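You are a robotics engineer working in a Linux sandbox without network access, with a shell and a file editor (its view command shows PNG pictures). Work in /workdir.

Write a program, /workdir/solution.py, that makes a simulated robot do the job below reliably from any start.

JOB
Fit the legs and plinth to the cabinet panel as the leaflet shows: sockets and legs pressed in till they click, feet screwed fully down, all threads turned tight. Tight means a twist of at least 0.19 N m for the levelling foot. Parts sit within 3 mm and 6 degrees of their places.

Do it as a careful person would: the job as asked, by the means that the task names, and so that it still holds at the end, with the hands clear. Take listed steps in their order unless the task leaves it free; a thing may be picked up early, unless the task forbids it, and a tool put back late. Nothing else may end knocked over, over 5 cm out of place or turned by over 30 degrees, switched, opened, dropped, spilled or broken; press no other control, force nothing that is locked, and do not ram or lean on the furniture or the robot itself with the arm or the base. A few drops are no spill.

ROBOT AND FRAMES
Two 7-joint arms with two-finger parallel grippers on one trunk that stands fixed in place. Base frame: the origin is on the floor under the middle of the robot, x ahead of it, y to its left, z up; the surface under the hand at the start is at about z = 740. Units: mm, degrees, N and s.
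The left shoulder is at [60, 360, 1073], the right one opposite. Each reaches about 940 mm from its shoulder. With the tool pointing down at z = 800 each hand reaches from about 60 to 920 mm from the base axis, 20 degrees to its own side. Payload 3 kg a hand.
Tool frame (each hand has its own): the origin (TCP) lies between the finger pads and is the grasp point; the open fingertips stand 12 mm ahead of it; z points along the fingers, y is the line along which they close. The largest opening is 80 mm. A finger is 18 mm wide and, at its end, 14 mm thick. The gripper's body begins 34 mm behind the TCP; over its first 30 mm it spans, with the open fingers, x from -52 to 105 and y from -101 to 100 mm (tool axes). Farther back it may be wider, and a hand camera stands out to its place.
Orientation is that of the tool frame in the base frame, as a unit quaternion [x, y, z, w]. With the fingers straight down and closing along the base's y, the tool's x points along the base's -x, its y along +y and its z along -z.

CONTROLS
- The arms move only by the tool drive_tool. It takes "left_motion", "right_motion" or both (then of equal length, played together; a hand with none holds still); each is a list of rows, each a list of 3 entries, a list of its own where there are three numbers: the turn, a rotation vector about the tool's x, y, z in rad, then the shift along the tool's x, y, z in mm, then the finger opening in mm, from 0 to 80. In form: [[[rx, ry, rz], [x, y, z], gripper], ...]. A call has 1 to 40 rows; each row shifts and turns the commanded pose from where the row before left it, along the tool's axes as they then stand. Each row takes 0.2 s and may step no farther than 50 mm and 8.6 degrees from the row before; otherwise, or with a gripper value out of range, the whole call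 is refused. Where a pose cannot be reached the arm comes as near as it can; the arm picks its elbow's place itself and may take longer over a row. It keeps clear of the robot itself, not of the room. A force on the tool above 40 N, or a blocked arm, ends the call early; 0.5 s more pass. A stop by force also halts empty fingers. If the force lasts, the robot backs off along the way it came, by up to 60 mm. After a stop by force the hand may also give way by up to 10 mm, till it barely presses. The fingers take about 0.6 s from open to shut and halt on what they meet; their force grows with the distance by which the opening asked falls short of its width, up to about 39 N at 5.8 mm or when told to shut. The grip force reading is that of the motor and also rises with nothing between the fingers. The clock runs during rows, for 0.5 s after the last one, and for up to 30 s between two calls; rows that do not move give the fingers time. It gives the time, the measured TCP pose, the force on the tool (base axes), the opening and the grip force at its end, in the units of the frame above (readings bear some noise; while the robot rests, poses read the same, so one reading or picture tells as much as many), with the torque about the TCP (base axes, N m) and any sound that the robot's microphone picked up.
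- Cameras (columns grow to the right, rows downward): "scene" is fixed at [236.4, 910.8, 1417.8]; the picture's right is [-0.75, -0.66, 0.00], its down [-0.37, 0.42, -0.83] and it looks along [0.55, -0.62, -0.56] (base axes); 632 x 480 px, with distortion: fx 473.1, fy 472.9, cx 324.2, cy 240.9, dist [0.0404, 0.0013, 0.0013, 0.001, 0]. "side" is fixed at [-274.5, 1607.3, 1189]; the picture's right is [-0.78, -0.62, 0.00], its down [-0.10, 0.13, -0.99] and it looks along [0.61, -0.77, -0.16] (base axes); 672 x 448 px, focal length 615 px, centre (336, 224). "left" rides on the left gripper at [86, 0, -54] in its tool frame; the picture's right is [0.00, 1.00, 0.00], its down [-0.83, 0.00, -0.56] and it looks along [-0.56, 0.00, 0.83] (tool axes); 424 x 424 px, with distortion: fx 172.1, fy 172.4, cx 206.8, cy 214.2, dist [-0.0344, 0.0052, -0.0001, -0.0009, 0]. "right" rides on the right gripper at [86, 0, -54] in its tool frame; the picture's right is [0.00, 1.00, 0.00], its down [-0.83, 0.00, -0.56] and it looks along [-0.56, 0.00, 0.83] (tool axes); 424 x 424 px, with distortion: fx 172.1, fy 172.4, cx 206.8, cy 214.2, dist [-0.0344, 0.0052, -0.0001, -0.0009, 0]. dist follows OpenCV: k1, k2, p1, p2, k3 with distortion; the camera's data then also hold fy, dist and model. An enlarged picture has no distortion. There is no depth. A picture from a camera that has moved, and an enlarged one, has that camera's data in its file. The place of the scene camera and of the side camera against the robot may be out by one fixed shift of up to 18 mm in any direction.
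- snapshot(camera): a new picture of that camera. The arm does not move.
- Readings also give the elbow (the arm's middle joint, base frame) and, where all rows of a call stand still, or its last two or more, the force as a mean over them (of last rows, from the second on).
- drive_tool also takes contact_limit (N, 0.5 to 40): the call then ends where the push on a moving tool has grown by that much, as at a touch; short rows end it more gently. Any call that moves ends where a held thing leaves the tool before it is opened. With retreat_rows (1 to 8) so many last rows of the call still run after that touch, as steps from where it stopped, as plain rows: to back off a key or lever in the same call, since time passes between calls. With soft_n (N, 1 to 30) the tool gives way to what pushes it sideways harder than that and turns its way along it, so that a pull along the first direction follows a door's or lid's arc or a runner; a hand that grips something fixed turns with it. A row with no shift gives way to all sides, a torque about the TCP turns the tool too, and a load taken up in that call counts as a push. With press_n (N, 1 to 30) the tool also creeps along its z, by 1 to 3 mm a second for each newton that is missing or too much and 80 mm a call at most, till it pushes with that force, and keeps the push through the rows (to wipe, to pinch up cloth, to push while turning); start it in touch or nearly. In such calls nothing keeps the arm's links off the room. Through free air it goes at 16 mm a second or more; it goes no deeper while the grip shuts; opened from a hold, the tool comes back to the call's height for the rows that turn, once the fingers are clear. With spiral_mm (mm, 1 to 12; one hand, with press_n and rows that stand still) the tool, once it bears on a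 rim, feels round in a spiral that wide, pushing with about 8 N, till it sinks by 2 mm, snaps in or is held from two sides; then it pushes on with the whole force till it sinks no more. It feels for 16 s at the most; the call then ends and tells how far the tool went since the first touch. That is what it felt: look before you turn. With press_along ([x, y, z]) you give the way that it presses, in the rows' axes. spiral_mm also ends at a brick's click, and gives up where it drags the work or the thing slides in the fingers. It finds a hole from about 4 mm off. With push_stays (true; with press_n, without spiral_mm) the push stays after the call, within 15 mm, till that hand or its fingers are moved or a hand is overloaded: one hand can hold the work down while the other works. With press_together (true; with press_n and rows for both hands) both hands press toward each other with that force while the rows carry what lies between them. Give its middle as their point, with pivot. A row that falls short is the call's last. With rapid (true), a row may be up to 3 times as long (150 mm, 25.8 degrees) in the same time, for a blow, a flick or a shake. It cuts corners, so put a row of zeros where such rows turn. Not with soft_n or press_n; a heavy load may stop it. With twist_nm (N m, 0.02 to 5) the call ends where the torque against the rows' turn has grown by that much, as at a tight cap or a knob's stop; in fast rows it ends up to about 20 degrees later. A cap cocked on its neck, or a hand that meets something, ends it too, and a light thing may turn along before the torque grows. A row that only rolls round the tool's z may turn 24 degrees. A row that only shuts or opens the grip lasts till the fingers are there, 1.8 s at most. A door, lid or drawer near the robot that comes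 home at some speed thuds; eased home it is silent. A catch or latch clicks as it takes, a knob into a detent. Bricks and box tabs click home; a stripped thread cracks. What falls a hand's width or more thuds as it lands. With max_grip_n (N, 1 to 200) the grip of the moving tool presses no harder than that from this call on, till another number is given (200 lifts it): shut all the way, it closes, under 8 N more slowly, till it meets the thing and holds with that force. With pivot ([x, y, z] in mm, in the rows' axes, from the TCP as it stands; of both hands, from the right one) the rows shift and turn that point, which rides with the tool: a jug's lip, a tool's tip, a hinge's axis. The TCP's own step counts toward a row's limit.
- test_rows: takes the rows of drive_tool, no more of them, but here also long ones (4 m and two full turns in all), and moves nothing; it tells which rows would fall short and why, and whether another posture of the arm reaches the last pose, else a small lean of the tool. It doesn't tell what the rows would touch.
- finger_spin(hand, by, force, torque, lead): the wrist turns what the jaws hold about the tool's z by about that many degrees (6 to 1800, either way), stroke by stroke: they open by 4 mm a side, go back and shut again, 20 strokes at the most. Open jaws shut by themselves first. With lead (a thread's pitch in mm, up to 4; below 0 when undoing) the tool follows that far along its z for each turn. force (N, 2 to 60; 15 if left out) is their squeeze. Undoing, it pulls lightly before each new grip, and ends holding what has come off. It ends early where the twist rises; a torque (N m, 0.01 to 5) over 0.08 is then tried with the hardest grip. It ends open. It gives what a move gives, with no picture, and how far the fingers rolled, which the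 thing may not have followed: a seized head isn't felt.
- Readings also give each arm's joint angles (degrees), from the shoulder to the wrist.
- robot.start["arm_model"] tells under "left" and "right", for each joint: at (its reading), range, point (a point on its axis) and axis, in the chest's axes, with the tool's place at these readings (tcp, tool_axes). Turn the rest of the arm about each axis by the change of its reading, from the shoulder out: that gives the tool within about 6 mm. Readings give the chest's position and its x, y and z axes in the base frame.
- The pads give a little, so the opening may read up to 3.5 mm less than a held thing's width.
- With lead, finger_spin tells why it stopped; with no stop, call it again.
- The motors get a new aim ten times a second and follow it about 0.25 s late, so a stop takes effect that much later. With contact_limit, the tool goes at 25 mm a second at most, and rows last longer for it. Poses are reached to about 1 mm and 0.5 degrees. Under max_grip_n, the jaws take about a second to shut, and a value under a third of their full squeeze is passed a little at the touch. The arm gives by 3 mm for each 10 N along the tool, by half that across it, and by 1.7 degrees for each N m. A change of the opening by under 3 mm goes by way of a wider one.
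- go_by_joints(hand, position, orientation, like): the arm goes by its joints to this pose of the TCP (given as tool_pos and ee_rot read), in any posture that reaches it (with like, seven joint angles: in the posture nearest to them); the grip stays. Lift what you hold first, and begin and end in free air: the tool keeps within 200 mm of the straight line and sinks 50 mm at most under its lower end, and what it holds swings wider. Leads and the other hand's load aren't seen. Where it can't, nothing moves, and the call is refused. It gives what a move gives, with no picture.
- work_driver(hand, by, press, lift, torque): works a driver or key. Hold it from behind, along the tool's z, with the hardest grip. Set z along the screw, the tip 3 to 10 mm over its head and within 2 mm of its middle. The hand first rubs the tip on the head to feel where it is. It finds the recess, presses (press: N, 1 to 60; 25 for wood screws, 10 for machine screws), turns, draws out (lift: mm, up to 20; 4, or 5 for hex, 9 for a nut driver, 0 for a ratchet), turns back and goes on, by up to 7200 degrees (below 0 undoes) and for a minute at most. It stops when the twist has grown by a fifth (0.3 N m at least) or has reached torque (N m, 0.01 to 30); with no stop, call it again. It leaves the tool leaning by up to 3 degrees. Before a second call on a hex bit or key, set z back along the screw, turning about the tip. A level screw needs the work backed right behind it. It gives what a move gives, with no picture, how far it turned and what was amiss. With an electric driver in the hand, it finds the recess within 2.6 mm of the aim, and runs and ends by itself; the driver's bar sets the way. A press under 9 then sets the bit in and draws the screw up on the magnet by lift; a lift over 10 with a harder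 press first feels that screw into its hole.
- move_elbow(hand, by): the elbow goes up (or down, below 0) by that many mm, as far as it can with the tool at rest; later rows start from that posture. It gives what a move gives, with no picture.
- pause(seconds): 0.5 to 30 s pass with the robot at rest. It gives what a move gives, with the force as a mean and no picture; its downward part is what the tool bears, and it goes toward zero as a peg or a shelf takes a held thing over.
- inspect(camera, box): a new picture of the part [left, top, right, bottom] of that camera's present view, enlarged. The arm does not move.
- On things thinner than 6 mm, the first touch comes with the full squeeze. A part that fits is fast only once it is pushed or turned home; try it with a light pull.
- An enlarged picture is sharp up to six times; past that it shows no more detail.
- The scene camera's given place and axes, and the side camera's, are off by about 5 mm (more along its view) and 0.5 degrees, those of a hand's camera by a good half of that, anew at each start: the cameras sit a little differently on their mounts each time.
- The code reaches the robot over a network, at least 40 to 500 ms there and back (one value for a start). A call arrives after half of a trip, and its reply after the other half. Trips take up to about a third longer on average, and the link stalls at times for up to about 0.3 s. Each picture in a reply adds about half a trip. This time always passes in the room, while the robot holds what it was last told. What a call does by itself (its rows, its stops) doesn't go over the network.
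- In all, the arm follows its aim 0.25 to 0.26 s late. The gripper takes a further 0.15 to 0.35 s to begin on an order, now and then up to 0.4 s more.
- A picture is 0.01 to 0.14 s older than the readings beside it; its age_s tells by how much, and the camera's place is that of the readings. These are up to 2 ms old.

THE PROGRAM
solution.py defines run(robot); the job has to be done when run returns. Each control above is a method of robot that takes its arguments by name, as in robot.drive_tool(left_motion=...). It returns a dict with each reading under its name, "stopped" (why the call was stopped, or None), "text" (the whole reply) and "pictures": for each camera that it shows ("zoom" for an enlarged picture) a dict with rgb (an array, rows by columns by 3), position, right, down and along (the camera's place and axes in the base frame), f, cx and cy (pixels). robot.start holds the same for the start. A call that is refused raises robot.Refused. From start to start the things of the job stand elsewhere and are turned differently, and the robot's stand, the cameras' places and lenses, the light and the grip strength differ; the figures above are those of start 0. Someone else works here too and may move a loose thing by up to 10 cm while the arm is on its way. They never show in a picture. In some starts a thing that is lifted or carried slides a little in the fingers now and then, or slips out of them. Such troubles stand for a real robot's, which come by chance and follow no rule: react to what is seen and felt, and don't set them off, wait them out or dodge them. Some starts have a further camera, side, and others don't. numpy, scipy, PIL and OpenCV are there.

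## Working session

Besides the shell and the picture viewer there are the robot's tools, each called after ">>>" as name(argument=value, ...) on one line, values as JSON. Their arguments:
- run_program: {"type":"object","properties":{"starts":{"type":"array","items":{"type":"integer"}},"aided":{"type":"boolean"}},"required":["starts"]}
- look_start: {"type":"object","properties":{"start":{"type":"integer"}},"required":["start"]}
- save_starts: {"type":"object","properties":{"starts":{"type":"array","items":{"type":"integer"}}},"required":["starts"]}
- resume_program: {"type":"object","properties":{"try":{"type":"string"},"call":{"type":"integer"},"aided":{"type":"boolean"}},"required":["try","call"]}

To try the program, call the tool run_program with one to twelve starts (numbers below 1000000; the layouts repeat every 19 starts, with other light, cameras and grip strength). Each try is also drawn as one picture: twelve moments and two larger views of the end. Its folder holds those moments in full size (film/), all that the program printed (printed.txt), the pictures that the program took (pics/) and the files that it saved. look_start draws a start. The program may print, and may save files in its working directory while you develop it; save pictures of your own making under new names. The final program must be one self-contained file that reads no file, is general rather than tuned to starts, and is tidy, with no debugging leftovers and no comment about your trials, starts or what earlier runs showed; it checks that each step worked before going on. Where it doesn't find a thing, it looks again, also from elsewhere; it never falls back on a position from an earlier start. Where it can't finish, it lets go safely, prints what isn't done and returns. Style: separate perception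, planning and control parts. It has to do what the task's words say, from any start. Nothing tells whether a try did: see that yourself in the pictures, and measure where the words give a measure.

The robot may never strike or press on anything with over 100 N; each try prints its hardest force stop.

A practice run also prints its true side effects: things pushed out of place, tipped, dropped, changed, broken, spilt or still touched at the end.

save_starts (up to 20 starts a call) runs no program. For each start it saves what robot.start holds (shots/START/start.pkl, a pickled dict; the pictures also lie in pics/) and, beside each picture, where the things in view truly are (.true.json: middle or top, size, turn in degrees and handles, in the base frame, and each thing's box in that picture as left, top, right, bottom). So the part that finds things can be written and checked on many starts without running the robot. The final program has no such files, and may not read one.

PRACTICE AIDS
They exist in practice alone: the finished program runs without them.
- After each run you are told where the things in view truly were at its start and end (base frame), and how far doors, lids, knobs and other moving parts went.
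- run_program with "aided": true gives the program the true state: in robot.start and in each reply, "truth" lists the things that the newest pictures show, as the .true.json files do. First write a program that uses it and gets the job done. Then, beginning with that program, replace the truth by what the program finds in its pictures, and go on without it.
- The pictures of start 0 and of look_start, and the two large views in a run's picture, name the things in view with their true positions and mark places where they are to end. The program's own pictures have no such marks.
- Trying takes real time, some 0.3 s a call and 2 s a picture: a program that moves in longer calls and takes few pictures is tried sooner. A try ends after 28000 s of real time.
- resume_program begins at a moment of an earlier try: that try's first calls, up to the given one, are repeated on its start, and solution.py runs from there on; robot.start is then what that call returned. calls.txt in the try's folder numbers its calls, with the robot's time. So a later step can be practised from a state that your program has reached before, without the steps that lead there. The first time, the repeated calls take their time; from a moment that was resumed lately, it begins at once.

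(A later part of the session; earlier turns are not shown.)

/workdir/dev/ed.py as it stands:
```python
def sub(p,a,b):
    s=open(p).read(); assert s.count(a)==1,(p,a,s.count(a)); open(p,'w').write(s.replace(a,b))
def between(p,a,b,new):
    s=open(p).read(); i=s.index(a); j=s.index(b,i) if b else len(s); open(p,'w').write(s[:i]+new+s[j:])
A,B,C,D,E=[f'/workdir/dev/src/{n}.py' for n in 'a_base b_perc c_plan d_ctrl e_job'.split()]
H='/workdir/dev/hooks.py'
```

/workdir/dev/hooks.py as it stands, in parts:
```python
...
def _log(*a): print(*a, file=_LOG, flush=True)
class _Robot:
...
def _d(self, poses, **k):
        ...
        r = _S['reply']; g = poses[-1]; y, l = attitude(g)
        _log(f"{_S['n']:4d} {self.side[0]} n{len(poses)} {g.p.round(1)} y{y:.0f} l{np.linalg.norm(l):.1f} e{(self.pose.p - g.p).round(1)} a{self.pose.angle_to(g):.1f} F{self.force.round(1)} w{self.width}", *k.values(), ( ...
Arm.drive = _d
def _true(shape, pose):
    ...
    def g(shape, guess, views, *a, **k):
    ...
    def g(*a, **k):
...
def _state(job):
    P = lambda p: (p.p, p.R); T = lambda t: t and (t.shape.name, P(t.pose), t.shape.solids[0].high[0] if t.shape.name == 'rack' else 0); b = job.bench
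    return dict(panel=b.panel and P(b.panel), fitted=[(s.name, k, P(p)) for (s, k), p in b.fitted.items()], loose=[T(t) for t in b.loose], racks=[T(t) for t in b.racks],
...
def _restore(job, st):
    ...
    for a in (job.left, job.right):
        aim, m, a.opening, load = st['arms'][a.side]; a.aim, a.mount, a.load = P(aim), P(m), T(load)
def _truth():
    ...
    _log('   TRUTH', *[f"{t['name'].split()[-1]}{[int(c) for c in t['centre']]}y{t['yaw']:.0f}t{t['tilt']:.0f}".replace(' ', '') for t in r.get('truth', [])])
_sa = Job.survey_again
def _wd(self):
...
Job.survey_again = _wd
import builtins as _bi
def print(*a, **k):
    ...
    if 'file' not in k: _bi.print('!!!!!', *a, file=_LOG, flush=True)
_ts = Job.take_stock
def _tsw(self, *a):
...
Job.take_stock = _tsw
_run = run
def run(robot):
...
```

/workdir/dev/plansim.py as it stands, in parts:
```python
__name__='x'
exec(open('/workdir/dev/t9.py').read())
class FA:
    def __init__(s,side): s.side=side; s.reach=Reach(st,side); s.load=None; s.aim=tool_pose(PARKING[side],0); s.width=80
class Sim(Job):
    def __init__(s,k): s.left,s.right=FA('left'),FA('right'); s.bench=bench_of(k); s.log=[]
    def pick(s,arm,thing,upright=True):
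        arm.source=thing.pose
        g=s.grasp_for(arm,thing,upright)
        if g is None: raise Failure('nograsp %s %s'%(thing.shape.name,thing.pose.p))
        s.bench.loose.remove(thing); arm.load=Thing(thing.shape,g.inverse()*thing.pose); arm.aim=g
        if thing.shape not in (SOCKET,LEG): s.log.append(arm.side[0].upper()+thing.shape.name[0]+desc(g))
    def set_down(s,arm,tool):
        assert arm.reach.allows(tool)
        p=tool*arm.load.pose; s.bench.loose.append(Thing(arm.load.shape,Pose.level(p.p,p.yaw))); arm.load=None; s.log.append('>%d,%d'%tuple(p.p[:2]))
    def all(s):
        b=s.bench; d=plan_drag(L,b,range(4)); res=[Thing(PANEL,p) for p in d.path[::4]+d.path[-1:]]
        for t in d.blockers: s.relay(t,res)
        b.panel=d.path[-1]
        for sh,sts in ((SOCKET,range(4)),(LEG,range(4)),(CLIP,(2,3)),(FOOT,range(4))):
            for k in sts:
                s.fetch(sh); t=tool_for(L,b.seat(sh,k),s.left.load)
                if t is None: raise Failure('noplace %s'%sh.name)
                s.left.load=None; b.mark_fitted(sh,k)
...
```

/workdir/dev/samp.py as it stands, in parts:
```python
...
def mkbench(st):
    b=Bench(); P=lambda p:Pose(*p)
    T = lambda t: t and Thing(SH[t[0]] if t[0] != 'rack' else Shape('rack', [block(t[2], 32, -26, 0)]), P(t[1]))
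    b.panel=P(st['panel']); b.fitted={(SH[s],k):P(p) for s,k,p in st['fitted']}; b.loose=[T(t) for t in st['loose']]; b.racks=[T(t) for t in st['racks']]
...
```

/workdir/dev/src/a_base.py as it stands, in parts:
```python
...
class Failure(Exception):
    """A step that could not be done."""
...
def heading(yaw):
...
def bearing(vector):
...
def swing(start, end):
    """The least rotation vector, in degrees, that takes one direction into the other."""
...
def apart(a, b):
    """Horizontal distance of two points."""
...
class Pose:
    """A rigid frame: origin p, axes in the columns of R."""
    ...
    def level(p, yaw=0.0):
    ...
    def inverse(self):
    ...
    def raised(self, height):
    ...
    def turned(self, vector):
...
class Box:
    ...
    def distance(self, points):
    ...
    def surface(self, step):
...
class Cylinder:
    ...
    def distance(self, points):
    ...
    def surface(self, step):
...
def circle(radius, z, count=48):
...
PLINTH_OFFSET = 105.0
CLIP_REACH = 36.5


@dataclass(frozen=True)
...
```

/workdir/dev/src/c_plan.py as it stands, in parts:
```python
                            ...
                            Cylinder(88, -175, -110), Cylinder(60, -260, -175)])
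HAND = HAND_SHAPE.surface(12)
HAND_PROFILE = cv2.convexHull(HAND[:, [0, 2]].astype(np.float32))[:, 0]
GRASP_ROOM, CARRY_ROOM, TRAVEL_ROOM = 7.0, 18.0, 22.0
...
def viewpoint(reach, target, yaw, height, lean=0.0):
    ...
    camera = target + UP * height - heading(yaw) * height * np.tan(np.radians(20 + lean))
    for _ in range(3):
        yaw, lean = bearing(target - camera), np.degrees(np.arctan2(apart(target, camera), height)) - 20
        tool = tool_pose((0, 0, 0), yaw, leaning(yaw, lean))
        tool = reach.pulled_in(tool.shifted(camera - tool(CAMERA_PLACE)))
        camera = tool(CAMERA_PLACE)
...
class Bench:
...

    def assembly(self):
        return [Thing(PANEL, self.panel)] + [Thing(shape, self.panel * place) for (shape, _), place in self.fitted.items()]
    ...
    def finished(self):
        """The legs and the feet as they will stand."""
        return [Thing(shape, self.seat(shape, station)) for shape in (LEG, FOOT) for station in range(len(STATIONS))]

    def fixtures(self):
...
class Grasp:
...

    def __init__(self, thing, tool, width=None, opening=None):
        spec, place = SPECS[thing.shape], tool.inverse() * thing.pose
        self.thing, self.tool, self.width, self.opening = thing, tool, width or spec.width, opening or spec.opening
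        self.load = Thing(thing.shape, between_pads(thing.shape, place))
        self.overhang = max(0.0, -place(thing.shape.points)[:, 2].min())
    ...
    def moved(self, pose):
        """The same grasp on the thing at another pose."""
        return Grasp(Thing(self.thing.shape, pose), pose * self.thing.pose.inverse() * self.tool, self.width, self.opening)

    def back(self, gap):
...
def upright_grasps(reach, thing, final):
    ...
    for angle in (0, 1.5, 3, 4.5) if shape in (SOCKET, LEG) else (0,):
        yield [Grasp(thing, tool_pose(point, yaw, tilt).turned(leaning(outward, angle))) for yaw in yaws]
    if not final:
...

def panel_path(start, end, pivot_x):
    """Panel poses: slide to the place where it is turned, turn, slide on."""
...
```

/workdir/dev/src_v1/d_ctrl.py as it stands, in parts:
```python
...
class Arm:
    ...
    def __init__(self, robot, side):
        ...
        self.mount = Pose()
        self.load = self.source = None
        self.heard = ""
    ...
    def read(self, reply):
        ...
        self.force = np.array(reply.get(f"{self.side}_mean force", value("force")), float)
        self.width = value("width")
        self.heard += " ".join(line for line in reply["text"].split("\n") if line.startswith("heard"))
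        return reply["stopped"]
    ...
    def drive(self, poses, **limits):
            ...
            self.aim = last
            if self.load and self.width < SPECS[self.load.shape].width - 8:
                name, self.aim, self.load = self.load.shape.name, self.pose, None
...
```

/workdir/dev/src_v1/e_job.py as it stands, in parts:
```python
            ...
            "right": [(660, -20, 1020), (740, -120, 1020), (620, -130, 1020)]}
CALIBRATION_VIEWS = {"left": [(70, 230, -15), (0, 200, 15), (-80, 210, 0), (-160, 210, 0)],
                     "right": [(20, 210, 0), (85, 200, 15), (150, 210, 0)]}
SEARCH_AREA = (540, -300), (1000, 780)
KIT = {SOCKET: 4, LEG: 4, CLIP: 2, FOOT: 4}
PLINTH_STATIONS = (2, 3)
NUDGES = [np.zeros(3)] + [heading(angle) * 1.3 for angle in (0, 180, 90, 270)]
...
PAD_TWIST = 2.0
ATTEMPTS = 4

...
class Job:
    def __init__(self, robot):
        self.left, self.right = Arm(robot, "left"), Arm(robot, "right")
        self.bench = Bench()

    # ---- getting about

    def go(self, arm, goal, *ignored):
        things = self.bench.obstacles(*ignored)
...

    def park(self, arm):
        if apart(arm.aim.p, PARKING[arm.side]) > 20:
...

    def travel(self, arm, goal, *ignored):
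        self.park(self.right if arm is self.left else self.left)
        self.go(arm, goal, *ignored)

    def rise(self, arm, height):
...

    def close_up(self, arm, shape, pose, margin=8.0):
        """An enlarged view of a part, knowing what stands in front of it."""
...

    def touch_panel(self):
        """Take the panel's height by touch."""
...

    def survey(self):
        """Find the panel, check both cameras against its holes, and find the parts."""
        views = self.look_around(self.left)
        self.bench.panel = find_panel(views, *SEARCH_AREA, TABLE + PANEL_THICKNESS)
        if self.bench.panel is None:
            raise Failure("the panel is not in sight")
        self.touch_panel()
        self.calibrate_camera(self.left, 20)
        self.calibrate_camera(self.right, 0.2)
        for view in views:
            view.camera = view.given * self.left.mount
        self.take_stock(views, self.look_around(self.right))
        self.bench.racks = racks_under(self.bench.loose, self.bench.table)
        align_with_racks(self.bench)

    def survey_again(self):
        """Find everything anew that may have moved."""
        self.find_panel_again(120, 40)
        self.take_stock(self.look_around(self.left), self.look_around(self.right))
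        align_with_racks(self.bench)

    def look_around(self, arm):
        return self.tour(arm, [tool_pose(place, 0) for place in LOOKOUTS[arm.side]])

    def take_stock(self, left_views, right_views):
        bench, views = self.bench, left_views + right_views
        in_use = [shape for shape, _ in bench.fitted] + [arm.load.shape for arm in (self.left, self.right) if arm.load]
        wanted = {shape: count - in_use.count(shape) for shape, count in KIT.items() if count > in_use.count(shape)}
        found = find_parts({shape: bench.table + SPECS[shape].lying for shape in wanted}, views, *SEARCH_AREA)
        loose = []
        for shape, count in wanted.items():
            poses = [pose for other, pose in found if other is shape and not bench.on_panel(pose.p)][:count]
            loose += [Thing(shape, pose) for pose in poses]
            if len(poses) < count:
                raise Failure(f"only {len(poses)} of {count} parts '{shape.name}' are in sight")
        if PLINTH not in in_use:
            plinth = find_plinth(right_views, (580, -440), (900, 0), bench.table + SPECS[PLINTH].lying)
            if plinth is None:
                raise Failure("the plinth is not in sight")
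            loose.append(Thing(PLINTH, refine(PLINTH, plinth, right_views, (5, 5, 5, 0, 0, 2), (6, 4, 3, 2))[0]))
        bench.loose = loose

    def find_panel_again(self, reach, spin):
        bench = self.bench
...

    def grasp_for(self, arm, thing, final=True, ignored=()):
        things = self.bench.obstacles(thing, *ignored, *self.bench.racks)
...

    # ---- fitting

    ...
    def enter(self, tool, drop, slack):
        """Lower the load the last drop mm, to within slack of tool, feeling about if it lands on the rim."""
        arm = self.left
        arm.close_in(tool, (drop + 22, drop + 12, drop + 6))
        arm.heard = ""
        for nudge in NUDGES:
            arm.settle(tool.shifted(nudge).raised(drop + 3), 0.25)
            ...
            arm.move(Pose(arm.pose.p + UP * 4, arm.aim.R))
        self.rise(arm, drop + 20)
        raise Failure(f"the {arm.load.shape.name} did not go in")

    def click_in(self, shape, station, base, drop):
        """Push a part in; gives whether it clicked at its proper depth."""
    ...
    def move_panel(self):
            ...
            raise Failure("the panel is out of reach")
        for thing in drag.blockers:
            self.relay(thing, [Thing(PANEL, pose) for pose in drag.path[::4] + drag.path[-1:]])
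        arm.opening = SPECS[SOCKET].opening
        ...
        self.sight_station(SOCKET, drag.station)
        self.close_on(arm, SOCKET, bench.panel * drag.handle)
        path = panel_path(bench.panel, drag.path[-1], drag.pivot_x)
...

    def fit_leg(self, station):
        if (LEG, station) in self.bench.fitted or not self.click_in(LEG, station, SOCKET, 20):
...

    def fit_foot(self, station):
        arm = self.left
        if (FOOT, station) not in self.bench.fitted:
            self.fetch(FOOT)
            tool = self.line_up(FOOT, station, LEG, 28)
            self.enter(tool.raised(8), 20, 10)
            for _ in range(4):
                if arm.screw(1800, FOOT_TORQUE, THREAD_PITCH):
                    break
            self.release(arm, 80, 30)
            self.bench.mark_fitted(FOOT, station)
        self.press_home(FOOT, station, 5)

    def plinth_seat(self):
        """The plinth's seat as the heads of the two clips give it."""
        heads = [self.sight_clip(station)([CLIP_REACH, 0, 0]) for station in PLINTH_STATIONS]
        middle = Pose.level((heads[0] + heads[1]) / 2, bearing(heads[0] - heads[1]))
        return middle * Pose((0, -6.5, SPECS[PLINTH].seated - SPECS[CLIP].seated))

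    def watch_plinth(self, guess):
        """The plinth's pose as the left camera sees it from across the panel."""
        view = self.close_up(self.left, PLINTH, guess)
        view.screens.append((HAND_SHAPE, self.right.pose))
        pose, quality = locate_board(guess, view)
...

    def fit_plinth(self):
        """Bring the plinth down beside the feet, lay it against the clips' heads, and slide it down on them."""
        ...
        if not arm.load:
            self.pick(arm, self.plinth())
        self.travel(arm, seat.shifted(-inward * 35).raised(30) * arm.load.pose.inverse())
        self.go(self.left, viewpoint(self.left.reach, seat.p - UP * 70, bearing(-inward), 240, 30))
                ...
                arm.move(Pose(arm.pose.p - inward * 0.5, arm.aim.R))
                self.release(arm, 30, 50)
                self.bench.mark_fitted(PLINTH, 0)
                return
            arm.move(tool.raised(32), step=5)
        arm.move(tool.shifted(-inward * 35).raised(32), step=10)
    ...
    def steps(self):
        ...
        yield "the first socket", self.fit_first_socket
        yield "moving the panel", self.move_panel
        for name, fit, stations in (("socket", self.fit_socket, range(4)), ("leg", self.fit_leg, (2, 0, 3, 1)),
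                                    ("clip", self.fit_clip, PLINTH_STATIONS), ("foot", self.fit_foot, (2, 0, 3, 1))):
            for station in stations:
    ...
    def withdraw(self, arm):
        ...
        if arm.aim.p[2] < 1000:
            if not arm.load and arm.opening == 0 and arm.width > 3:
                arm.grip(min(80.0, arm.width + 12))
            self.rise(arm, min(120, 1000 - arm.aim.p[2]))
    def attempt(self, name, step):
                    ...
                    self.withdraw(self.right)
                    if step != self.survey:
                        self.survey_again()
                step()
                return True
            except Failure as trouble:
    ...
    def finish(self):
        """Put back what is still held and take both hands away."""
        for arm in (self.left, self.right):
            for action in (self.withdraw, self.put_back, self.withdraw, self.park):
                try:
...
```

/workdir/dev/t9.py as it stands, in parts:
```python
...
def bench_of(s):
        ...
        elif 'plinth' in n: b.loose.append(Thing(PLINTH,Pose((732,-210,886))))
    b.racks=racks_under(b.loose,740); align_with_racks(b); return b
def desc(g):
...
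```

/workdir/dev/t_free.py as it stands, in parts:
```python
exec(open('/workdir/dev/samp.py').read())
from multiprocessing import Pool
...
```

```bash
cd /workdir; cat > /tmp/e.py <<'E'
exec(open('/workdir/dev/ed.py').read())
sub(C,'''    def __init__(self, thing, tool, width=None, opening=None):
        spec, place = SPECS[thing.shape], tool.inverse() * thing.pose
        self.thing, self.tool, self.width, self.opening = thing, tool, width or spec.width, opening or spec.opening
''','''    def __init__(self, thing, tool, width=None, opening=None, final=False):
        spec, place = SPECS[thing.shape], tool.inverse() * thing.pose
        self.thing, self.tool, self.final = thing, tool, final
        self.width, self.opening = width or spec.width, opening or spec.opening
''')
sub(C,'''        return Grasp(Thing(self.thing.shape, pose), pose * self.thing.pose.inverse() * self.tool, self.width, self.opening)
''','''        tool = pose * self.thing.pose.inverse() * self.tool
        return Grasp(Thing(self.thing.shape, pose), tool, self.width, self.opening, self.final)
''')
sub(C,'.turned(leaning(outward, angle))) for yaw in yaws]','.turned(leaning(outward, angle)), final=final) for yaw in yaws]')
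sub(C,'''    def assembly(self):''','''    def lacking(self, held):
        """The parts of the kit that are neither fitted, nor held, nor known to lie somewhere."""
        known = [shape for shape, _ in self.fitted] + [thing.shape for thing in self.loose + held]
        return [shape for shape, count in KIT.items() for _ in range(count - known.count(shape))]

    def assembly(self):''')
sub(A,'''CLIP_REACH = 36.5
''','''CLIP_REACH = 36.5
KIT = {SOCKET: 4, LEG: 4, CLIP: 2, FOOT: 4, PLINTH: 1}
''')
sub(E,'''KIT = {SOCKET: 4, LEG: 4, CLIP: 2, FOOT: 4}
''','''STRAY_AREA = (530, -500), (965, 900)
''')
sub(E,'''CALIBRATION_VIEWS =''','''LOOKOUT_CHANGES = [((0, 0, 0), 0), ((20, 70, -30), 40), ((20, -70, -30), -40)]
CALIBRATION_VIEWS =''')
sub(E,'ATTEMPTS = 4','ATTEMPTS = 6')
sub(D,'self.load = self.source = None','self.load = self.grasp = None')
sub(D,'self.width < SPECS[self.load.shape].width - 8','self.width < self.grasp.width - 8')
sub(D,'''        self.width = value("width")
''','''        self.width, self.elbow = value("width"), np.array(value("elbow"), float)
''')
sub(E,'''        self.left, self.right = Arm(robot, "left"), Arm(robot, "right")
        self.bench = Bench()
''','''        self.arms = self.left, self.right = Arm(robot, "left"), Arm(robot, "right")
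        self.reaches = [arm.reach for arm in self.arms]
        self.bench = Bench()
        self.lookout_changes = itertools.cycle(LOOKOUT_CHANGES)
''')
between(E,'    def go(self','    def park','''    def go(self, arm, goal):
        route = plan_route(arm.reach, arm.aim, goal, arm.width, arm.load, self.bench.obstacles(), self.bench.table)
        if arm.load:
            arm.move(*route, step=32, rest=0)
        else:
            arm.move(*route, step=45)

''')
sub(E,'''    def travel(self, arm, goal, *ignored):
        self.park(self.right if arm is self.left else self.left)
        self.go(arm, goal, *ignored)
''','''    def travel(self, arm, goal):
        self.park(self.right if arm is self.left else self.left)
        self.go(arm, goal)
''')
between(E,'    def close_up','    def touch_panel','''    def look(self, arm, points=None, things=()):
        """A view that knows of the load and these things as standing in the way."""
        view = arm.look(points)
        view.screens += [(thing.shape, thing.pose) for thing in things if thing.shape in SPECS]
        if arm.load:
            view.screens.append((arm.load.shape, arm.pose * arm.load.pose))
        return view

    def close_up(self, arm, shape, pose):
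        others = [thing for thing in self.bench.obstacles()
                  if thing.shape is not shape or np.linalg.norm(thing.pose.p - pose.p) > 20]
        return self.look(arm, np.vstack([pose(shape.points) + shift for shift in circle(8, 0, 4)]), others)

    def tour(self, arm, poses, points=None, things=()):
        views = []
        for pose in poses:
            self.travel(arm, pose)
            views.append(self.look(arm, points, things))
        return views

    def look_around(self, arm, change, things=()):
        shift, yaw = change
        if not arm.load:
            arm.opening = 80.0
        return self.tour(arm, [tool_pose(np.add(place, shift), yaw) for place in LOOKOUTS[arm.side]], None, things)

''')
between(E,'    def survey(self)','    def find_panel_again','''    def survey(self):
        """Find the panel, check both cameras against its holes, and find the parts as they are laid out."""
        self.bench, change = Bench(), next(self.lookout_changes)
        bench, left_views = self.bench, self.look_around(self.left, change)
        bench.panel = find_panel(left_views, *SEARCH_AREA, TABLE + PANEL_THICKNESS)
        if bench.panel is None:
            raise Failure("the panel is not in sight")
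        self.touch_panel()
        self.calibrate_camera(self.left, 20)
        self.calibrate_camera(self.right, 0.2)
        for view in left_views:
            view.camera = view.given * self.left.mount
        right_views = self.look_around(self.right, change)
        tops = {shape: bench.table + SPECS[shape].lying for shape in SIGNATURES}
        found = [Thing(shape, pose) for shape, pose in find_parts(tops, left_views + right_views, *SEARCH_AREA)
                 if not bench.on_panel(pose.p)]
        things = [Thing(PLINTH, self.seek_plinth(right_views))]
        for shape in SIGNATURES:
            alike = [thing for thing in found if thing.shape is shape][:KIT[shape]]
            if len(alike) < KIT[shape] and shape in (SOCKET, LEG):
                raise Failure(f"a {shape.name} is not in sight")
            things += alike
        bench.racks = racks_under(things, bench.table)
        for thing in things:
            bench.add(thing.shape, thing.pose)
        self.seek_lacking()

    def seek_plinth(self, views):
        pose = find_plinth(views, (580, -440), (900, 0), self.bench.table + SPECS[PLINTH].lying)
        if pose is None:
            raise Failure("the plinth is not in sight")
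        return refine(PLINTH, pose, views, (5, 5, 5, 0, 0, 2), (6, 4, 3, 2))[0]

    def seek_lacking(self):
        """Look for the parts that have fallen or been moved."""
        bench = self.bench
        for shape in bench.lacking([arm.load for arm in self.arms if arm.load]):
            change = next(self.lookout_changes)
            if shape is PLINTH:
                bench.add(PLINTH, self.seek_plinth(self.look_around(self.right, change)))
                continue
            views = [view for arm in self.arms for view in self.look_around(arm, change, bench.obstacles())]
            if not any(self.examine(shape, place) for place in strays(shape, views, *STRAY_AREA, bench.table)):
                raise Failure(f"a {shape.name} is not in sight")

    def examine(self, shape, place):
        """Look at a place from three sides; if such a part lies there, note how."""
        bench, length = self.bench, SPECS[shape].length
        arm = min(self.arms, key=lambda arm: apart(place, arm.reach.shoulder))
        outward, radius = bearing(place - arm.reach.shoulder), 40 + length / 2
        space = place + np.vstack([circle(radius, -20, 8), circle(0.7 * radius, 35, 8), UP * length])
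        if not arm.load:
            arm.opening = 80.0
        poses = [viewpoint(arm.reach, place, outward + side, 220, 22) for side in (-80, 0, 80)]
        pose, quality = Tumbled(shape, self.tour(arm, poses, space, bench.obstacles()), bench.floor).find(place)
        if quality < 0.28 or any(thing.distance(Thing(shape, pose).middle) < 0 for thing in bench.loose):
            return False
        bench.add(shape, pose)
        return True

''')
between(E,'    def grasp_for','    # ---- fitting','''    def final_grasp(self, arm, thing):
        return plan_grasp(arm.reach, thing, self.bench.obstacles(thing), self.bench.table)

    def close_on(self, arm, grasp):
        """Bring the fingers round a part and shut them; gives the tool's pose at that moment."""
        name = grasp.thing.shape.name
        arm.move(grasp.back(28), step=20)
        arm.home_in(grasp.back(17), 1.8)
        if arm.feel(grasp.tool, 6, step=5) > 3.5:
            raise Missing(f"the fingers met something on their way to the {name}")
        tool = arm.pose
        arm.grip(0)
        if abs(arm.width - grasp.width) > 3.5:
            raise Missing(f"the fingers did not close on the {name}")
        return tool

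    def pick(self, arm, grasp):
        thing = grasp.thing
        arm.opening = grasp.opening
        self.travel(arm, grasp.back(48))
        try:
            seen = self.sight(arm, thing.shape, thing.pose, {CLIP: 12, SOCKET: 4, PLINTH: 2}.get(thing.shape, 0))
            if thing.shape is PLINTH:
                seen = seen * Pose(((seen.inverse() * thing.pose).p[0], 0, 0))
            grasp = grasp.moved(seen)
            tool = self.close_on(arm, grasp)
        except Missing:
            self.bench.loose.remove(thing)
            raise
        self.bench.loose.remove(thing)
        arm.grasp, arm.load = grasp, Grasp(grasp.thing, tool).load
        self.rise(arm, 20)

    def set_down(self, arm, pose):
        """Lower the load till it touches at this pose and let go; if it is not upright, see how it comes to lie."""
        load, tool = arm.load, pose * arm.load.pose.inverse()
        self.travel(arm, tool.raised(28))
        arm.close_in(tool, (25, 22))
        if arm.feel(tool.raised(-7), 3) < 1:
            raise Failure(f"there is nothing under the {load.shape.name}")
        rest = arm.pose * load.pose
        rest = Thing(load.shape, rest.raised(pose.p[2] - rest.p[2]))
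        if pose.tilt < 1:
            self.bench.add(rest.shape, rest.pose)
        self.release(arm, arm.grasp.opening, arm.grasp.overhang + 40)
        if pose.tilt >= 1 and not self.examine(rest.shape, rest.middle):
            raise Missing(f"the {rest.shape.name} is not where it was put")

    def put_back(self, arm):
        if arm.load:
            self.set_down(arm, arm.grasp.thing.pose)

    def plinth(self):
        return next(thing for thing in self.bench.loose if thing.shape is PLINTH)

    def pick_plinth(self):
        grasp = self.final_grasp(self.right, self.plinth())
        if grasp is None:
            raise Failure("there is no room to grasp the plinth")
        self.pick(self.right, grasp)

    def move_plinth_aside(self):
        """Stand the plinth beyond everything else, unless it is there already; gives whether it was moved."""
        bench, pose = self.bench, self.plinth().pose
        if apart(pose.p, bench.racks[-1].pose.p) > 110:
            return False
        edge = min(thing.pose.p[1] for thing in bench.loose + bench.racks)
        self.pick_plinth()
        self.set_down(self.right, Pose.level((pose.p[0], edge - 150, bench.table + SPECS[PLINTH].length), pose.yaw))
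        return True

    def relay(self, thing, reserved=()):
        """Move a part, and right it, toward where the left hand can take it; gives whether there was a way."""
        plan = plan_relay(self.reaches, thing, self.bench, reserved)
        if plan:
            reach, grasp, pose = plan
            arm = self.arms[self.reaches.index(reach)]
            self.pick(arm, grasp)
            self.set_down(arm, pose)
        return bool(plan)

    def make_room(self, thing, reserved=()):
        """Move something that keeps the hands from this part; gives whether anything was moved."""
        keep_out = Thing(Shape("space", [Cylinder(130, -200, 200)]), Pose(thing.middle))
        for other in in_the_way(self.reaches, thing, self.bench) or ():
            if self.move_plinth_aside() if other.shape is PLINTH else self.relay(other, [*reserved, keep_out]):
                return True
        return self.move_plinth_aside()

    def clear_away(self, thing, reserved=()):
        while not self.relay(thing, reserved):
            if not self.make_room(thing, reserved):
                raise Failure(f"a {thing.shape.name} cannot be moved out of the way")

    def work_toward(self, shape):
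        """Take such a part in the left hand or do one thing that helps to; those that have fallen come first."""
        things = sorted((thing for thing in self.bench.loose if thing.shape is shape),
                        key=lambda thing: apart(thing.pose.p, self.left.reach.shoulder))
        fallen = [thing for thing in things if thing.pose.tilt > 1 or self.bench.on_panel(thing.middle)]
        for group in (fallen, [thing for thing in things if thing not in fallen]):
            grasp = next(filter(None, (self.final_grasp(self.left, thing) for thing in group)), None)
            if grasp:
                return self.pick(self.left, grasp)
            if any(self.relay(thing) for thing in group):
                return None
        if not any(self.make_room(thing) for thing in things):
            raise Failure(f"no {shape.name} can be brought within reach")

    def fetch(self, shape):
        """Have a part of this shape in the left hand, grasped so that it can be fitted."""
        for arm in self.arms:
            if arm.load and not (arm.load.shape is shape and arm.grasp.final):
                self.put_back(arm)
        for _ in range(10):
            if self.left.load:
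                return
            self.work_toward(shape)
        raise Failure(f"no {shape.name} could be fetched")

''')
sub(E,'''        for thing in drag.blockers:
            self.relay(thing, [Thing''','''        for arm_with_load in self.arms:
            self.put_back(arm_with_load)
        for thing in drag.blockers:
            self.clear_away(thing, [Thing''')
sub(E,'self.close_on(arm, SOCKET, bench.panel * drag.handle)','self.close_on(arm, Grasp(Thing(SOCKET, bench.seat(SOCKET, drag.station)), bench.panel * drag.handle))')
sub(E,'''            self.pick(arm, self.plinth())
        self.travel(arm, seat''','''            self.pick_plinth()
        self.travel(arm, seat''')
sub(E,'''            if not arm.load and arm.opening == 0 and arm.width > 3:
                arm.grip(min(80.0, arm.width + 12))''','''            if not arm.load and arm.opening == 0:
                arm.grip(min(80.0, arm.width + 12))''')
sub(E,'''                    if step != self.survey:
                        self.survey_again()
''','''                    if step != self.survey:
                        self.find_panel_again(120, 40)
                        self.seek_lacking()
''')
sub(E,'''        for arm in (self.left, self.right):
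            for action''','''        for arm in self.arms:
            for action''')
# hooks
sub(H,"t.shape.solids[0].high[0] if t.shape.name == 'rack' else 0)","t.shape.solids[0].low if t.shape.name == 'rack' else 0)")
sub(H,"Shape('rack', [block(t[2], 32, -26, 0)])","Shape('rack', [block(-t[2][0], -t[2][1], t[2][2], 0) if np.ndim(t[2]) else block(t[2], 32, -26, 0)])")
sub('/workdir/dev/samp.py',"Shape('rack', [block(t[2], 32, -26, 0)])","Shape('rack', [block(-t[2][0], -t[2][1], t[2][2], 0) if np.ndim(t[2]) else block(t[2], 32, -26, 0)])")
between(H,'_sa = Job.survey_again','import builtins','''_sa = Job.seek_lacking
def _wd(self):
    _S['job'] = self; _truth(); _sa(self); _log('   stock', *[f"{t.shape.name}{t.pose.p.round().astype(int)}y{t.pose.yaw:.0f}t{t.pose.tilt:.0f}" for t in self.bench.loose])
Job.seek_lacking = _wd
_str = strays
def strays(*a):
    r = _str(*a); _log('   STRAYS', a[0].name, *[p.round() for p in r]); return r
_fnd = Tumbled.find
def _fn(self, near):
    p, q = _fnd(self, near); _log('   TUMBLED', self.shape.name, p(self.middle), 'tilt', round(p.tilt, 1), 'q', round(q, 2), _true(next(s for s in SPECS if s.whole is self.shape), p)); return p, q
Tumbled.find = _fn
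_plr = plan_relay
def plan_relay(reaches, thing, *a):
    t0 = _time.process_time(); r = _plr(reaches, thing, *a)
    d = lambda t: f"y{attitude(t)[0]:.0f} l{np.linalg.norm(attitude(t)[1]):.0f}"
    _log('   RELAY', thing.shape.name, thing.middle.round(), f't{thing.pose.tilt:.0f}', r and ('LR'[reaches.index(r[0])], d(r[1].tool), r[1].width, '->', r[2].p.round().tolist(), d(r[2] * r[1].load.pose.inverse()), round(r[2].tilt), r[1].rest), f'{_time.process_time() - t0:.0f}s'); return r
_pck = Job.pick
def _pk(self, arm, g):
    _log('   PICK', arm.side, g.thing.shape.name, g.thing.middle.round(), 'final' * g.final); return _pck(self, arm, g)
Job.pick = _pk
''')
between(H,'_ts = Job.take_stock','_run = run','')
sub(H,'''w{self.width}", *k''','''w{self.width} el{np.cross(heading(bearing(self.reach.wrist(self.pose) - self.reach.shoulder)), self.elbow - self.reach.shoulder)[2]:.0f}", *k''')
sub(H,"aim, m, a.opening, load = st['arms'][a.side]; a.aim, a.mount, a.load = P(aim), P(m), T(load)","aim, m, a.opening, load = st['arms'][a.side]; a.aim, a.mount, a.load = P(aim), P(m), T(load); assert not load")
s=open('/workdir/dev/t9.py').read()
s=s[:s.index("    b.racks=racks_under")]+'''    b.racks=racks_under(b.loose,740); T,b.loose=b.loose,[]
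    for t in T: b.add(t.shape,t.pose)
    return b
def desc(g):
    if g is None: return '-'
    y,l=attitude(g); return f'{y:.0f}/{np.linalg.norm(l):.0f}'
class FA:
    def __init__(s,side): s.side=side; s.reach=Reach(st,side); s.load=None; s.aim=tool_pose(PARKING[side],0); s.width=80
class Sim(Job):
    def __init__(s,b): s.arms=s.left,s.right=FA('left'),FA('right'); s.reaches=[a.reach for a in s.arms]; s.bench=b; s.log=[]
    def pick(s,arm,g):
        thing=g.thing; s.bench.loose.remove(thing); arm.load=g.load; arm.grasp=g; arm.aim=g.tool
        if thing.shape not in (SOCKET,LEG) or not g.final or thing.pose.tilt>1: s.log.append(arm.side[0].upper()+thing.shape.name[0]+desc(g.tool))
    def set_down(s,arm,p):
        tool=p*arm.load.pose.inverse(); assert arm.reach.allows(tool); sh=arm.load.shape; t=p.tilt
        if t>1: p=on_table(sh,p.turned(swing(UP,p.R[:,2])*(arm.grasp.rest/t-1)),np.r_[Thing(sh,p).middle[:2],740])
        s.bench.add(sh,p); arm.load=None; s.log.append('>%d,%d'%tuple(p.p[:2])+(f'[{desc(tool)} t{t:.0f}]' if t>1 else ''))
'''
open('/workdir/dev/t9.py','w').write(s)
open('/workdir/dev/plansim.py','w').write('''exec(open('/workdir/dev/t9.py').read())
def whole(s):
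    b=s.bench; d=plan_drag(L,b,range(4)); res=[Thing(PANEL,p) for p in d.path[::4]+d.path[-1:]]
    for t in d.blockers: s.clear_away(t,res)
    b.panel=d.path[-1]
    if hasattr(s,'free_the_parts'): s.free_the_parts()
    s.log.append('|')
    for sh,sts in ((SOCKET,range(4)),(LEG,range(4)),(CLIP,(2,3)),(FOOT,(2,0,3,1))):
        for k in sts:
            s.fetch(sh); t=tool_for(L,b.seat(sh,k),s.left.load)
            if t is None: raise Failure('noplace %s'%sh.name)
            s.left.load=None; b.mark_fitted(sh,k)
    s.pick_plinth(); t=tool_for(R,b.seat(PLINTH,0),s.right.load); s.log.append('P'+desc(t))
def one(k):
    j=Sim(bench_of(k)); t0=time.time()
    try: whole(j)
    except Failure as e: j.log.append('FAIL '+str(e))
    print(k,*j.log,round(time.time()-t0),flush=True)
if __name__=='__main__':
    from multiprocessing import Pool
    with Pool(2) as p: p.map(one,[int(a) for a in sys.argv[1:]] or range(19),1)
''')
E
python /tmp/e.py; OMP_NUM_THREADS=1 timeout 560 python dev/plansim.py
```

```text
1 Lf-26/0 >650,670 | Lc-70/0 Rc-61/11 >590,-70 Lc-71/0 Lf28/0 Lf-31/0 Rf24/11 >650,-50 Lf-35/0 Rf152/48 >630,-50 Lf-36/0 Rp-0/0 P-0/0 11
0 | Lc-91/0 Rc-73/17 >590,-90 Lc-63/0 Lf-32/0 Rf94/42 >630,-50 Lf-36/0 Rf22/17 >650,-50 Lf-35/0 Rf122/35 >630,-50 Lf-36/0 Rp-0/0 P-0/0 24
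2 | Lc-76/0 Rc-61/17 >590,-70 Lc-71/0 Lf-46/0 Rf-70/23 >650,-50 Lf-35/0 Rf24/0 >650,-50 Lf-35/0 Rf152/48 >630,-50 Lf-36/0 Rp-0/0 P-0/0 15
4 | Lc-67/0 Lc-74/0 Lf-46/0 Lf-81/0 Rf40/0 >650,-50 Lf-35/0 Rf120/48 >630,-50 Lf-36/0 Rp-0/0 P-0/0 12
3 Lf-27/5 >650,670 | Lc-70/0 Rp-0/0 >732,-360 Lc-82/0 Lf28/0 Lf-30/0 Lf-35/0 Rf-15/17 >650,-50 Lf-35/0 Rp-0/0 P-0/0 22
5 Lf-25/0 >650,670 | Lc-87/0 Rc-62/17 >590,-70 Lc-32/0 Lf28/0 Lf-30/0 Rf-70/17 >630,-50 Lf-36/0 Rp-0/0 >732,-360 Rf-165/29 >650,-50 Lf-35/0 Rp-0/0 P-0/0 16
6 Lc-128/0 >650,670 | Lc-100/0 Lc-128/0 Lf-31/0 Rf-70/23 >630,-50 Lf-36/0 Rf39/0 >650,-50 Lf-35/0 Rf171/48 >650,-50 Lf-35/0 Rp-0/0 P-0/0 12
8 Lf-57/0 >650,670 | Lc-90/0 Lc-88/0 Lf28/0 Lf-47/0 Rf-70/29 >650,-50 Lf-35/0 Rf39/5 >650,-50 Lf-35/0 Rp-0/0 P-0/0 12
9 | Lc-93/0 Lc-71/0 Lf-30/0 Rf-70/29 >650,-50 Lf-35/0 Rf40/5 >650,-50 Lf-35/0 Rf-172/48 >650,-50 Lf-35/0 Rp-0/0 P-0/0 16
7 | Lc-79/0 Lf-83/5 >650,670 Lc-104/23 >590,-90 Lc-44/0 Lf28/0 Lf-32/0 Rf-7/17 >650,-50 Lf-35/0 Rf138/41 >630,-50 Lf-36/0 Rp-0/0 P-0/0 40
10 Lf-58/0 >630,670 | Lc-65/0 Rc-57/17 >590,-70 Lc-97/0 Lf29/0 Rf24/0 >610,-50 Lf-37/0 Rf94/42 >630,-50 Lf-36/0 Rf6/29 >650,-50 Lf-35/0 Rp-0/0 P-0/0 22
12 Lc-90/0 >630,670 Lf157/23 >690,790 | Lc-90/0 Lc-93/0 Lf-30/0 Lf34/0 Rf-70/17 >630,-50 Lf-36/0 Rf-10/29 >650,-50 Lf-35/0 Rp-0/0 P-0/0 24
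11 | Lc-105/0 Lf-83/5 >630,670 Lc-91/17 >690,790 Lc-61/0 Lf29/0 Lf-32/0 Rf24/5 >650,-50 Lf-35/0 Rp-0/0 >732,-360 Rf-0/17 >650,-50 Lf-35/0 Rp-0/0 P-0/0 50
13 | Lc-84/0 Rc-58/11 >590,-70 Lc-48/0 Lf-30/0 Rf-70/29 >630,-50 Lf-36/0 Rf-156/41 >650,-50 Lf-35/0 Rf121/48 >630,-50 Lf-36/0 Rp-0/0 P-0/0 22
14 | Lc-115/0 Rp-0/0 >732,-360 Lc-47/0 Lf-32/0 Rf35/0 >630,-50 Lf-36/0 Rf38/11 >650,-50 Lf-35/0 Rf32/0 >650,-50 Lf-35/0 Rp-0/0 P-0/0 24
15 | Lc-94/0 Rp-0/0 >732,-360 Lc-120/0 Lf-32/0 Lf-36/0 Rf24/5 >630,-50 Lf-36/0 Rf-176/35 >650,-50 Lf-35/0 Rp-0/0 P-0/0 21
16 | Lc-87/0 Rc-57/11 >590,-70 Lc-47/0 Lf-46/0 Rf-70/17 >630,-50 Lf-36/0 Rf172/41 >650,-50 Lf-35/0 Rp-0/0 >732,-360 Rf16/11 >650,-50 Lf-35/0 Rp-0/0 P-0/0 20
17 | Lc-104/0 Rp-0/0 >732,-360 Rc90/0 >590,-10 Lc-180/0 Lf-32/0 Lf-69/0 Rf23/17 >630,-50 Lf-36/0 Rf1/23 >650,-50 Lf-35/0 Rp-0/0 P-0/0 18
18 | Lc-96/0 Rc-58/17 >590,-50 Lc-98/0 Lf-46/0 Rf-69/17 >630,-50 Lf-36/0 Rf24/11 >650,-50 Lf-35/0 Rf-72/11 >630,-50 Lf-36/0 Rp-0/0 P-0/0 14
```

```bash
cd /workdir; grep -E "=====|!!!|TRUTH|stock" runs/019_start107/log.txt | tail -14 | cut -c1-520; grep -m1 stock runs/019_start107/log.txt; python - <<'E'
import json,glob
seen={}
for f in glob.glob('/workdir/shots/12/pics/*.true.json'):
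    for t in json.load(open(f))['things']: seen[(t['name'],tuple(t['centre']))]=t
for t in seen.values():
    if 'foot' in t['name'] or 'clip' in t['name'] or 'panel' in t['name']: print(t['name'],t['centre'])
E
```

```text
===== foot 3 call 331 clock 631.3 cpu 74
===== foot 1 call 353 clock 742.7 cpu 75
===== foot 4 call 392 clock 896.0 cpu 80
!!!!! foot 4: the foot cannot be brought within reach
   TRUTH panel[690,197,749]y179t0 clip[584,128,797]y-92t0 clip[793,125,797]y-91t0 plinth[732,-358,810]y-90t0 socket[794,133,768]y179t0 tube[794,133,830]y-91t0 foot[794,133,886]y-55t0 socket[797,275,768]y179t0 tube[797,275,830]y-92t0 foot[797,275,885]y-78t0 socket[587,279,768]y179t0 tube[584,137,830]y-91t0 foot[842,23,762]y-93t0 socket[584,137,768]y179t0 tube[587,279,830]y-91t0 foot[873,-63,762]y-86t0
   stock foot[873 -64 784]y0 foot[841  23 784]y0 plinth[ 733 -361  880]y-0
!!!!! foot 4: the foot cannot be brought within reach
   TRUTH panel[690,197,749]y179t0 clip[584,128,797]y-92t0 clip[793,125,797]y-91t0 plinth[732,-358,810]y-90t0 socket[794,133,768]y179t0 tube[794,133,830]y-91t0 foot[794,133,886]y-55t0 socket[797,275,768]y179t0 tube[797,275,830]y-92t0 foot[797,275,885]y-78t0 socket[587,279,768]y179t0 tube[584,137,830]y-91t0 foot[842,23,762]y-93t0 socket[584,137,768]y179t0 tube[587,279,830]y-91t0 foot[873,-63,762]y-86t0
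   stock foot[842  22 784]y0 foot[873 -64 784]y0 plinth[ 733 -361  880]y-0
!!!!! foot 4: the foot cannot be brought within reach
   TRUTH panel[690,197,749]y179t0 clip[584,128,797]y-92t0 clip[793,125,797]y-91t0 plinth[732,-358,810]y-90t0 socket[794,133,768]y179t0 tube[794,133,830]y-91t0 foot[794,133,886]y-55t0 socket[797,275,768]y179t0 tube[797,275,830]y-92t0 foot[797,275,885]y-78t0 socket[587,279,768]y179t0 tube[584,137,830]y-91t0 foot[842,23,762]y-93t0 socket[584,137,768]y179t0 tube[587,279,830]y-91t0 foot[873,-63,762]y-86t0
   stock foot[842  22 784]y0 foot[873 -64 784]y0 plinth[ 733 -362  880]y-0
!!!!! foot 4: the foot cannot be brought within reach
!!!!! Not done: foot 4, foot 2, the plinth
   stock socket[611 430 788]y0 socket[695 430 788]y0 socket[778 430 788]y0 socket[862 430 788]y0 leg[689 530 868]y0 leg[840 530 868]y0 leg[766 530 868]y0 leg[613 530 868]y0 clip[607 -10 758]y-96 clip[604  99 758]y-88 foot[704 -20 784]y0 foot[ 713 -124  784]y0 foot[873 -64 784]y0 foot[842  22 784]y0 plinth[ 732 -211  885]y0
cabinet bottom panel [795.0, 231.0, 749.0]
plinth clip [604.0, 92.0, 749.0]
plinth clip [606.0, -17.0, 749.0]
levelling foot [705.0, -19.0, 762.0]
levelling foot [713.0, -123.0, 762.0]
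levelling foot [842.0, 23.0, 762.0]
levelling foot [873.0, -63.0, 762.0]
```

```bash
cd /workdir; cat > /tmp/e.py <<'E'
exec(open('/workdir/dev/ed.py').read())
sub(C,'''        """The legs and the feet as they will stand."""
        return [Thing(shape, self.seat(shape, station)) for shape in (LEG, FOOT) for station in range(len(STATIONS))]
''','''        """The space that the legs will take up."""
        return [Thing(LEG_SPACE, self.seat(FOOT, station)) for station in range(len(STATIONS))]
''')
sub(C,'''HAND = HAND_SHAPE.surface(12)
''','''LEG_SPACE = Shape("leg space", [Cylinder(33, -150, 5)])
HAND = HAND_SHAPE.surface(12)
''')
sub(C,'''def panel_path''','''def shut_in(reaches, bench):
    """The loose clips and feet that no hand could take, in any order, once the legs stand."""
    stuck = [thing for thing in bench.loose if thing.shape in (CLIP, FOOT)]
    fixed = bench.fixtures() + bench.finished()
    for thing in sorted(stuck, key=lambda thing: thing.pose.p[0]) * 2:
        others = [other for other in stuck if other is not thing]
        if thing in stuck and any(plan_grasp(reach, thing, fixed + others, bench.table, False) for reach in reaches[::-1]):
            stuck = others
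    return stuck


def panel_path''')
sub(E,'''    def fit_leg(self''','''    def free_the_parts(self):
        """Move the parts that the legs would shut in."""
        for arm in self.arms:
            self.put_back(arm)
        while any(self.relay(thing, self.bench.finished()) for thing in shut_in(self.reaches, self.bench)):
            continue

    def fit_leg(self''')
sub(E,'''        yield "moving the panel", self.move_panel
''','''        yield "moving the panel", self.move_panel
        yield "freeing the parts", self.free_the_parts
''')
between(E,'    def fit_foot','    def plinth_seat','''    def fit_foot(self, station):
        arm, spec = self.left, SPECS[FOOT]
        if (FOOT, station) in self.bench.fitted:
            tool = tool_pose(self.bench.seat(FOOT, station).p - UP * 2, 0)
            arm.opening = spec.opening
            self.travel(arm, tool.raised(50))
            arm.feel(tool, 6, step=5)
        else:
            self.fetch(FOOT)
            tool = self.line_up(FOOT, station, LEG, 28)
            self.enter(tool.raised(8), 20, 10)
            self.bench.mark_fitted(FOOT, station)
            slide, arm.load = arm.load.pose.p[2] + spec.depth, None
            if slide > 3:
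                arm.grip(spec.opening)
                arm.move(arm.aim.raised(-slide), step=5)
        tight = any(arm.screw(1800, FOOT_TORQUE, THREAD_PITCH) for _ in range(3))
        self.release(arm, 80, 30)
        if not tight:
            raise Failure("the foot did not come tight")
        self.press_home(FOOT, station, 5)

''')
sub(E,'''                self.release(arm, 30, 50)
                self.bench.mark_fitted(PLINTH, 0)
                return
''','''                return self.leave_plinth(seat)
''')
sub(E,'''    def fit_plinth(self):''','''    def leave_plinth(self, seat):
        self.release(self.right, 30, 50)
        self.bench.add(PLINTH, seat)
        pose = self.watch_plinth(seat)
        if not is_seated(pose, seat):
            self.plinth().pose = pose
            raise Failure("the plinth did not stay in its place")
        self.bench.loose.remove(self.plinth())
        self.bench.mark_fitted(PLINTH, 0)

    def fit_plinth(self):''')
sub(E,'''        self.rise(arm, drop + 20)
        raise''','''        self.rise(arm, drop + 20)
        if arm.load.shape is SOCKET:
            arm.load.pose = arm.load.pose * Pose.level((0, 0, 0), 90)
        raise''')
sub(E,'''        """Lower the load the last drop mm, to within slack of tool, feeling about if it lands on the rim."""
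''','''        """Lower the load the last drop mm, to within slack of tool, feeling about if it lands on the rim.

        A socket that will not go in is taken to have its pegs the other way round.
        """
''')
E
python /tmp/e.py; cat > /tmp/a.py <<'E'
exec(open('/workdir/dev/t9.py').read())
b=bench_of(12); b.panel=Pose.level((690,197,758),179)
for t in b.loose:
    if t.shape is CLIP and t.pose.p[1]>50: t.pose=Pose.level((635,682,758),-90)
t0=time.time(); print([t.pose.p for t in shut_in([L,R],b)],time.time()-t0)
j=Sim(b); j.free_the_parts(); print(j.log)
E
python /tmp/a.py; python dev/build.py
```

```text
[array([842.,  23., 784.])] 5.392793893814087
['Lf157/23', '>710,790']
```

```bash
cd /workdir; cat > /tmp/e.py <<'E'
exec(open('/workdir/dev/ed.py').read())
sub(E,'''        while any(self.relay(thing, self.bench.finished()) for thing in shut_in(self.reaches, self.bench)):
            continue
''','''        for _ in range(3):
            if not any(self.relay(thing, self.bench.finished()) for thing in shut_in(self.reaches, self.bench)):
                return
''')
E
python /tmp/e.py; python dev/build.py
```

```text
(no output)
```

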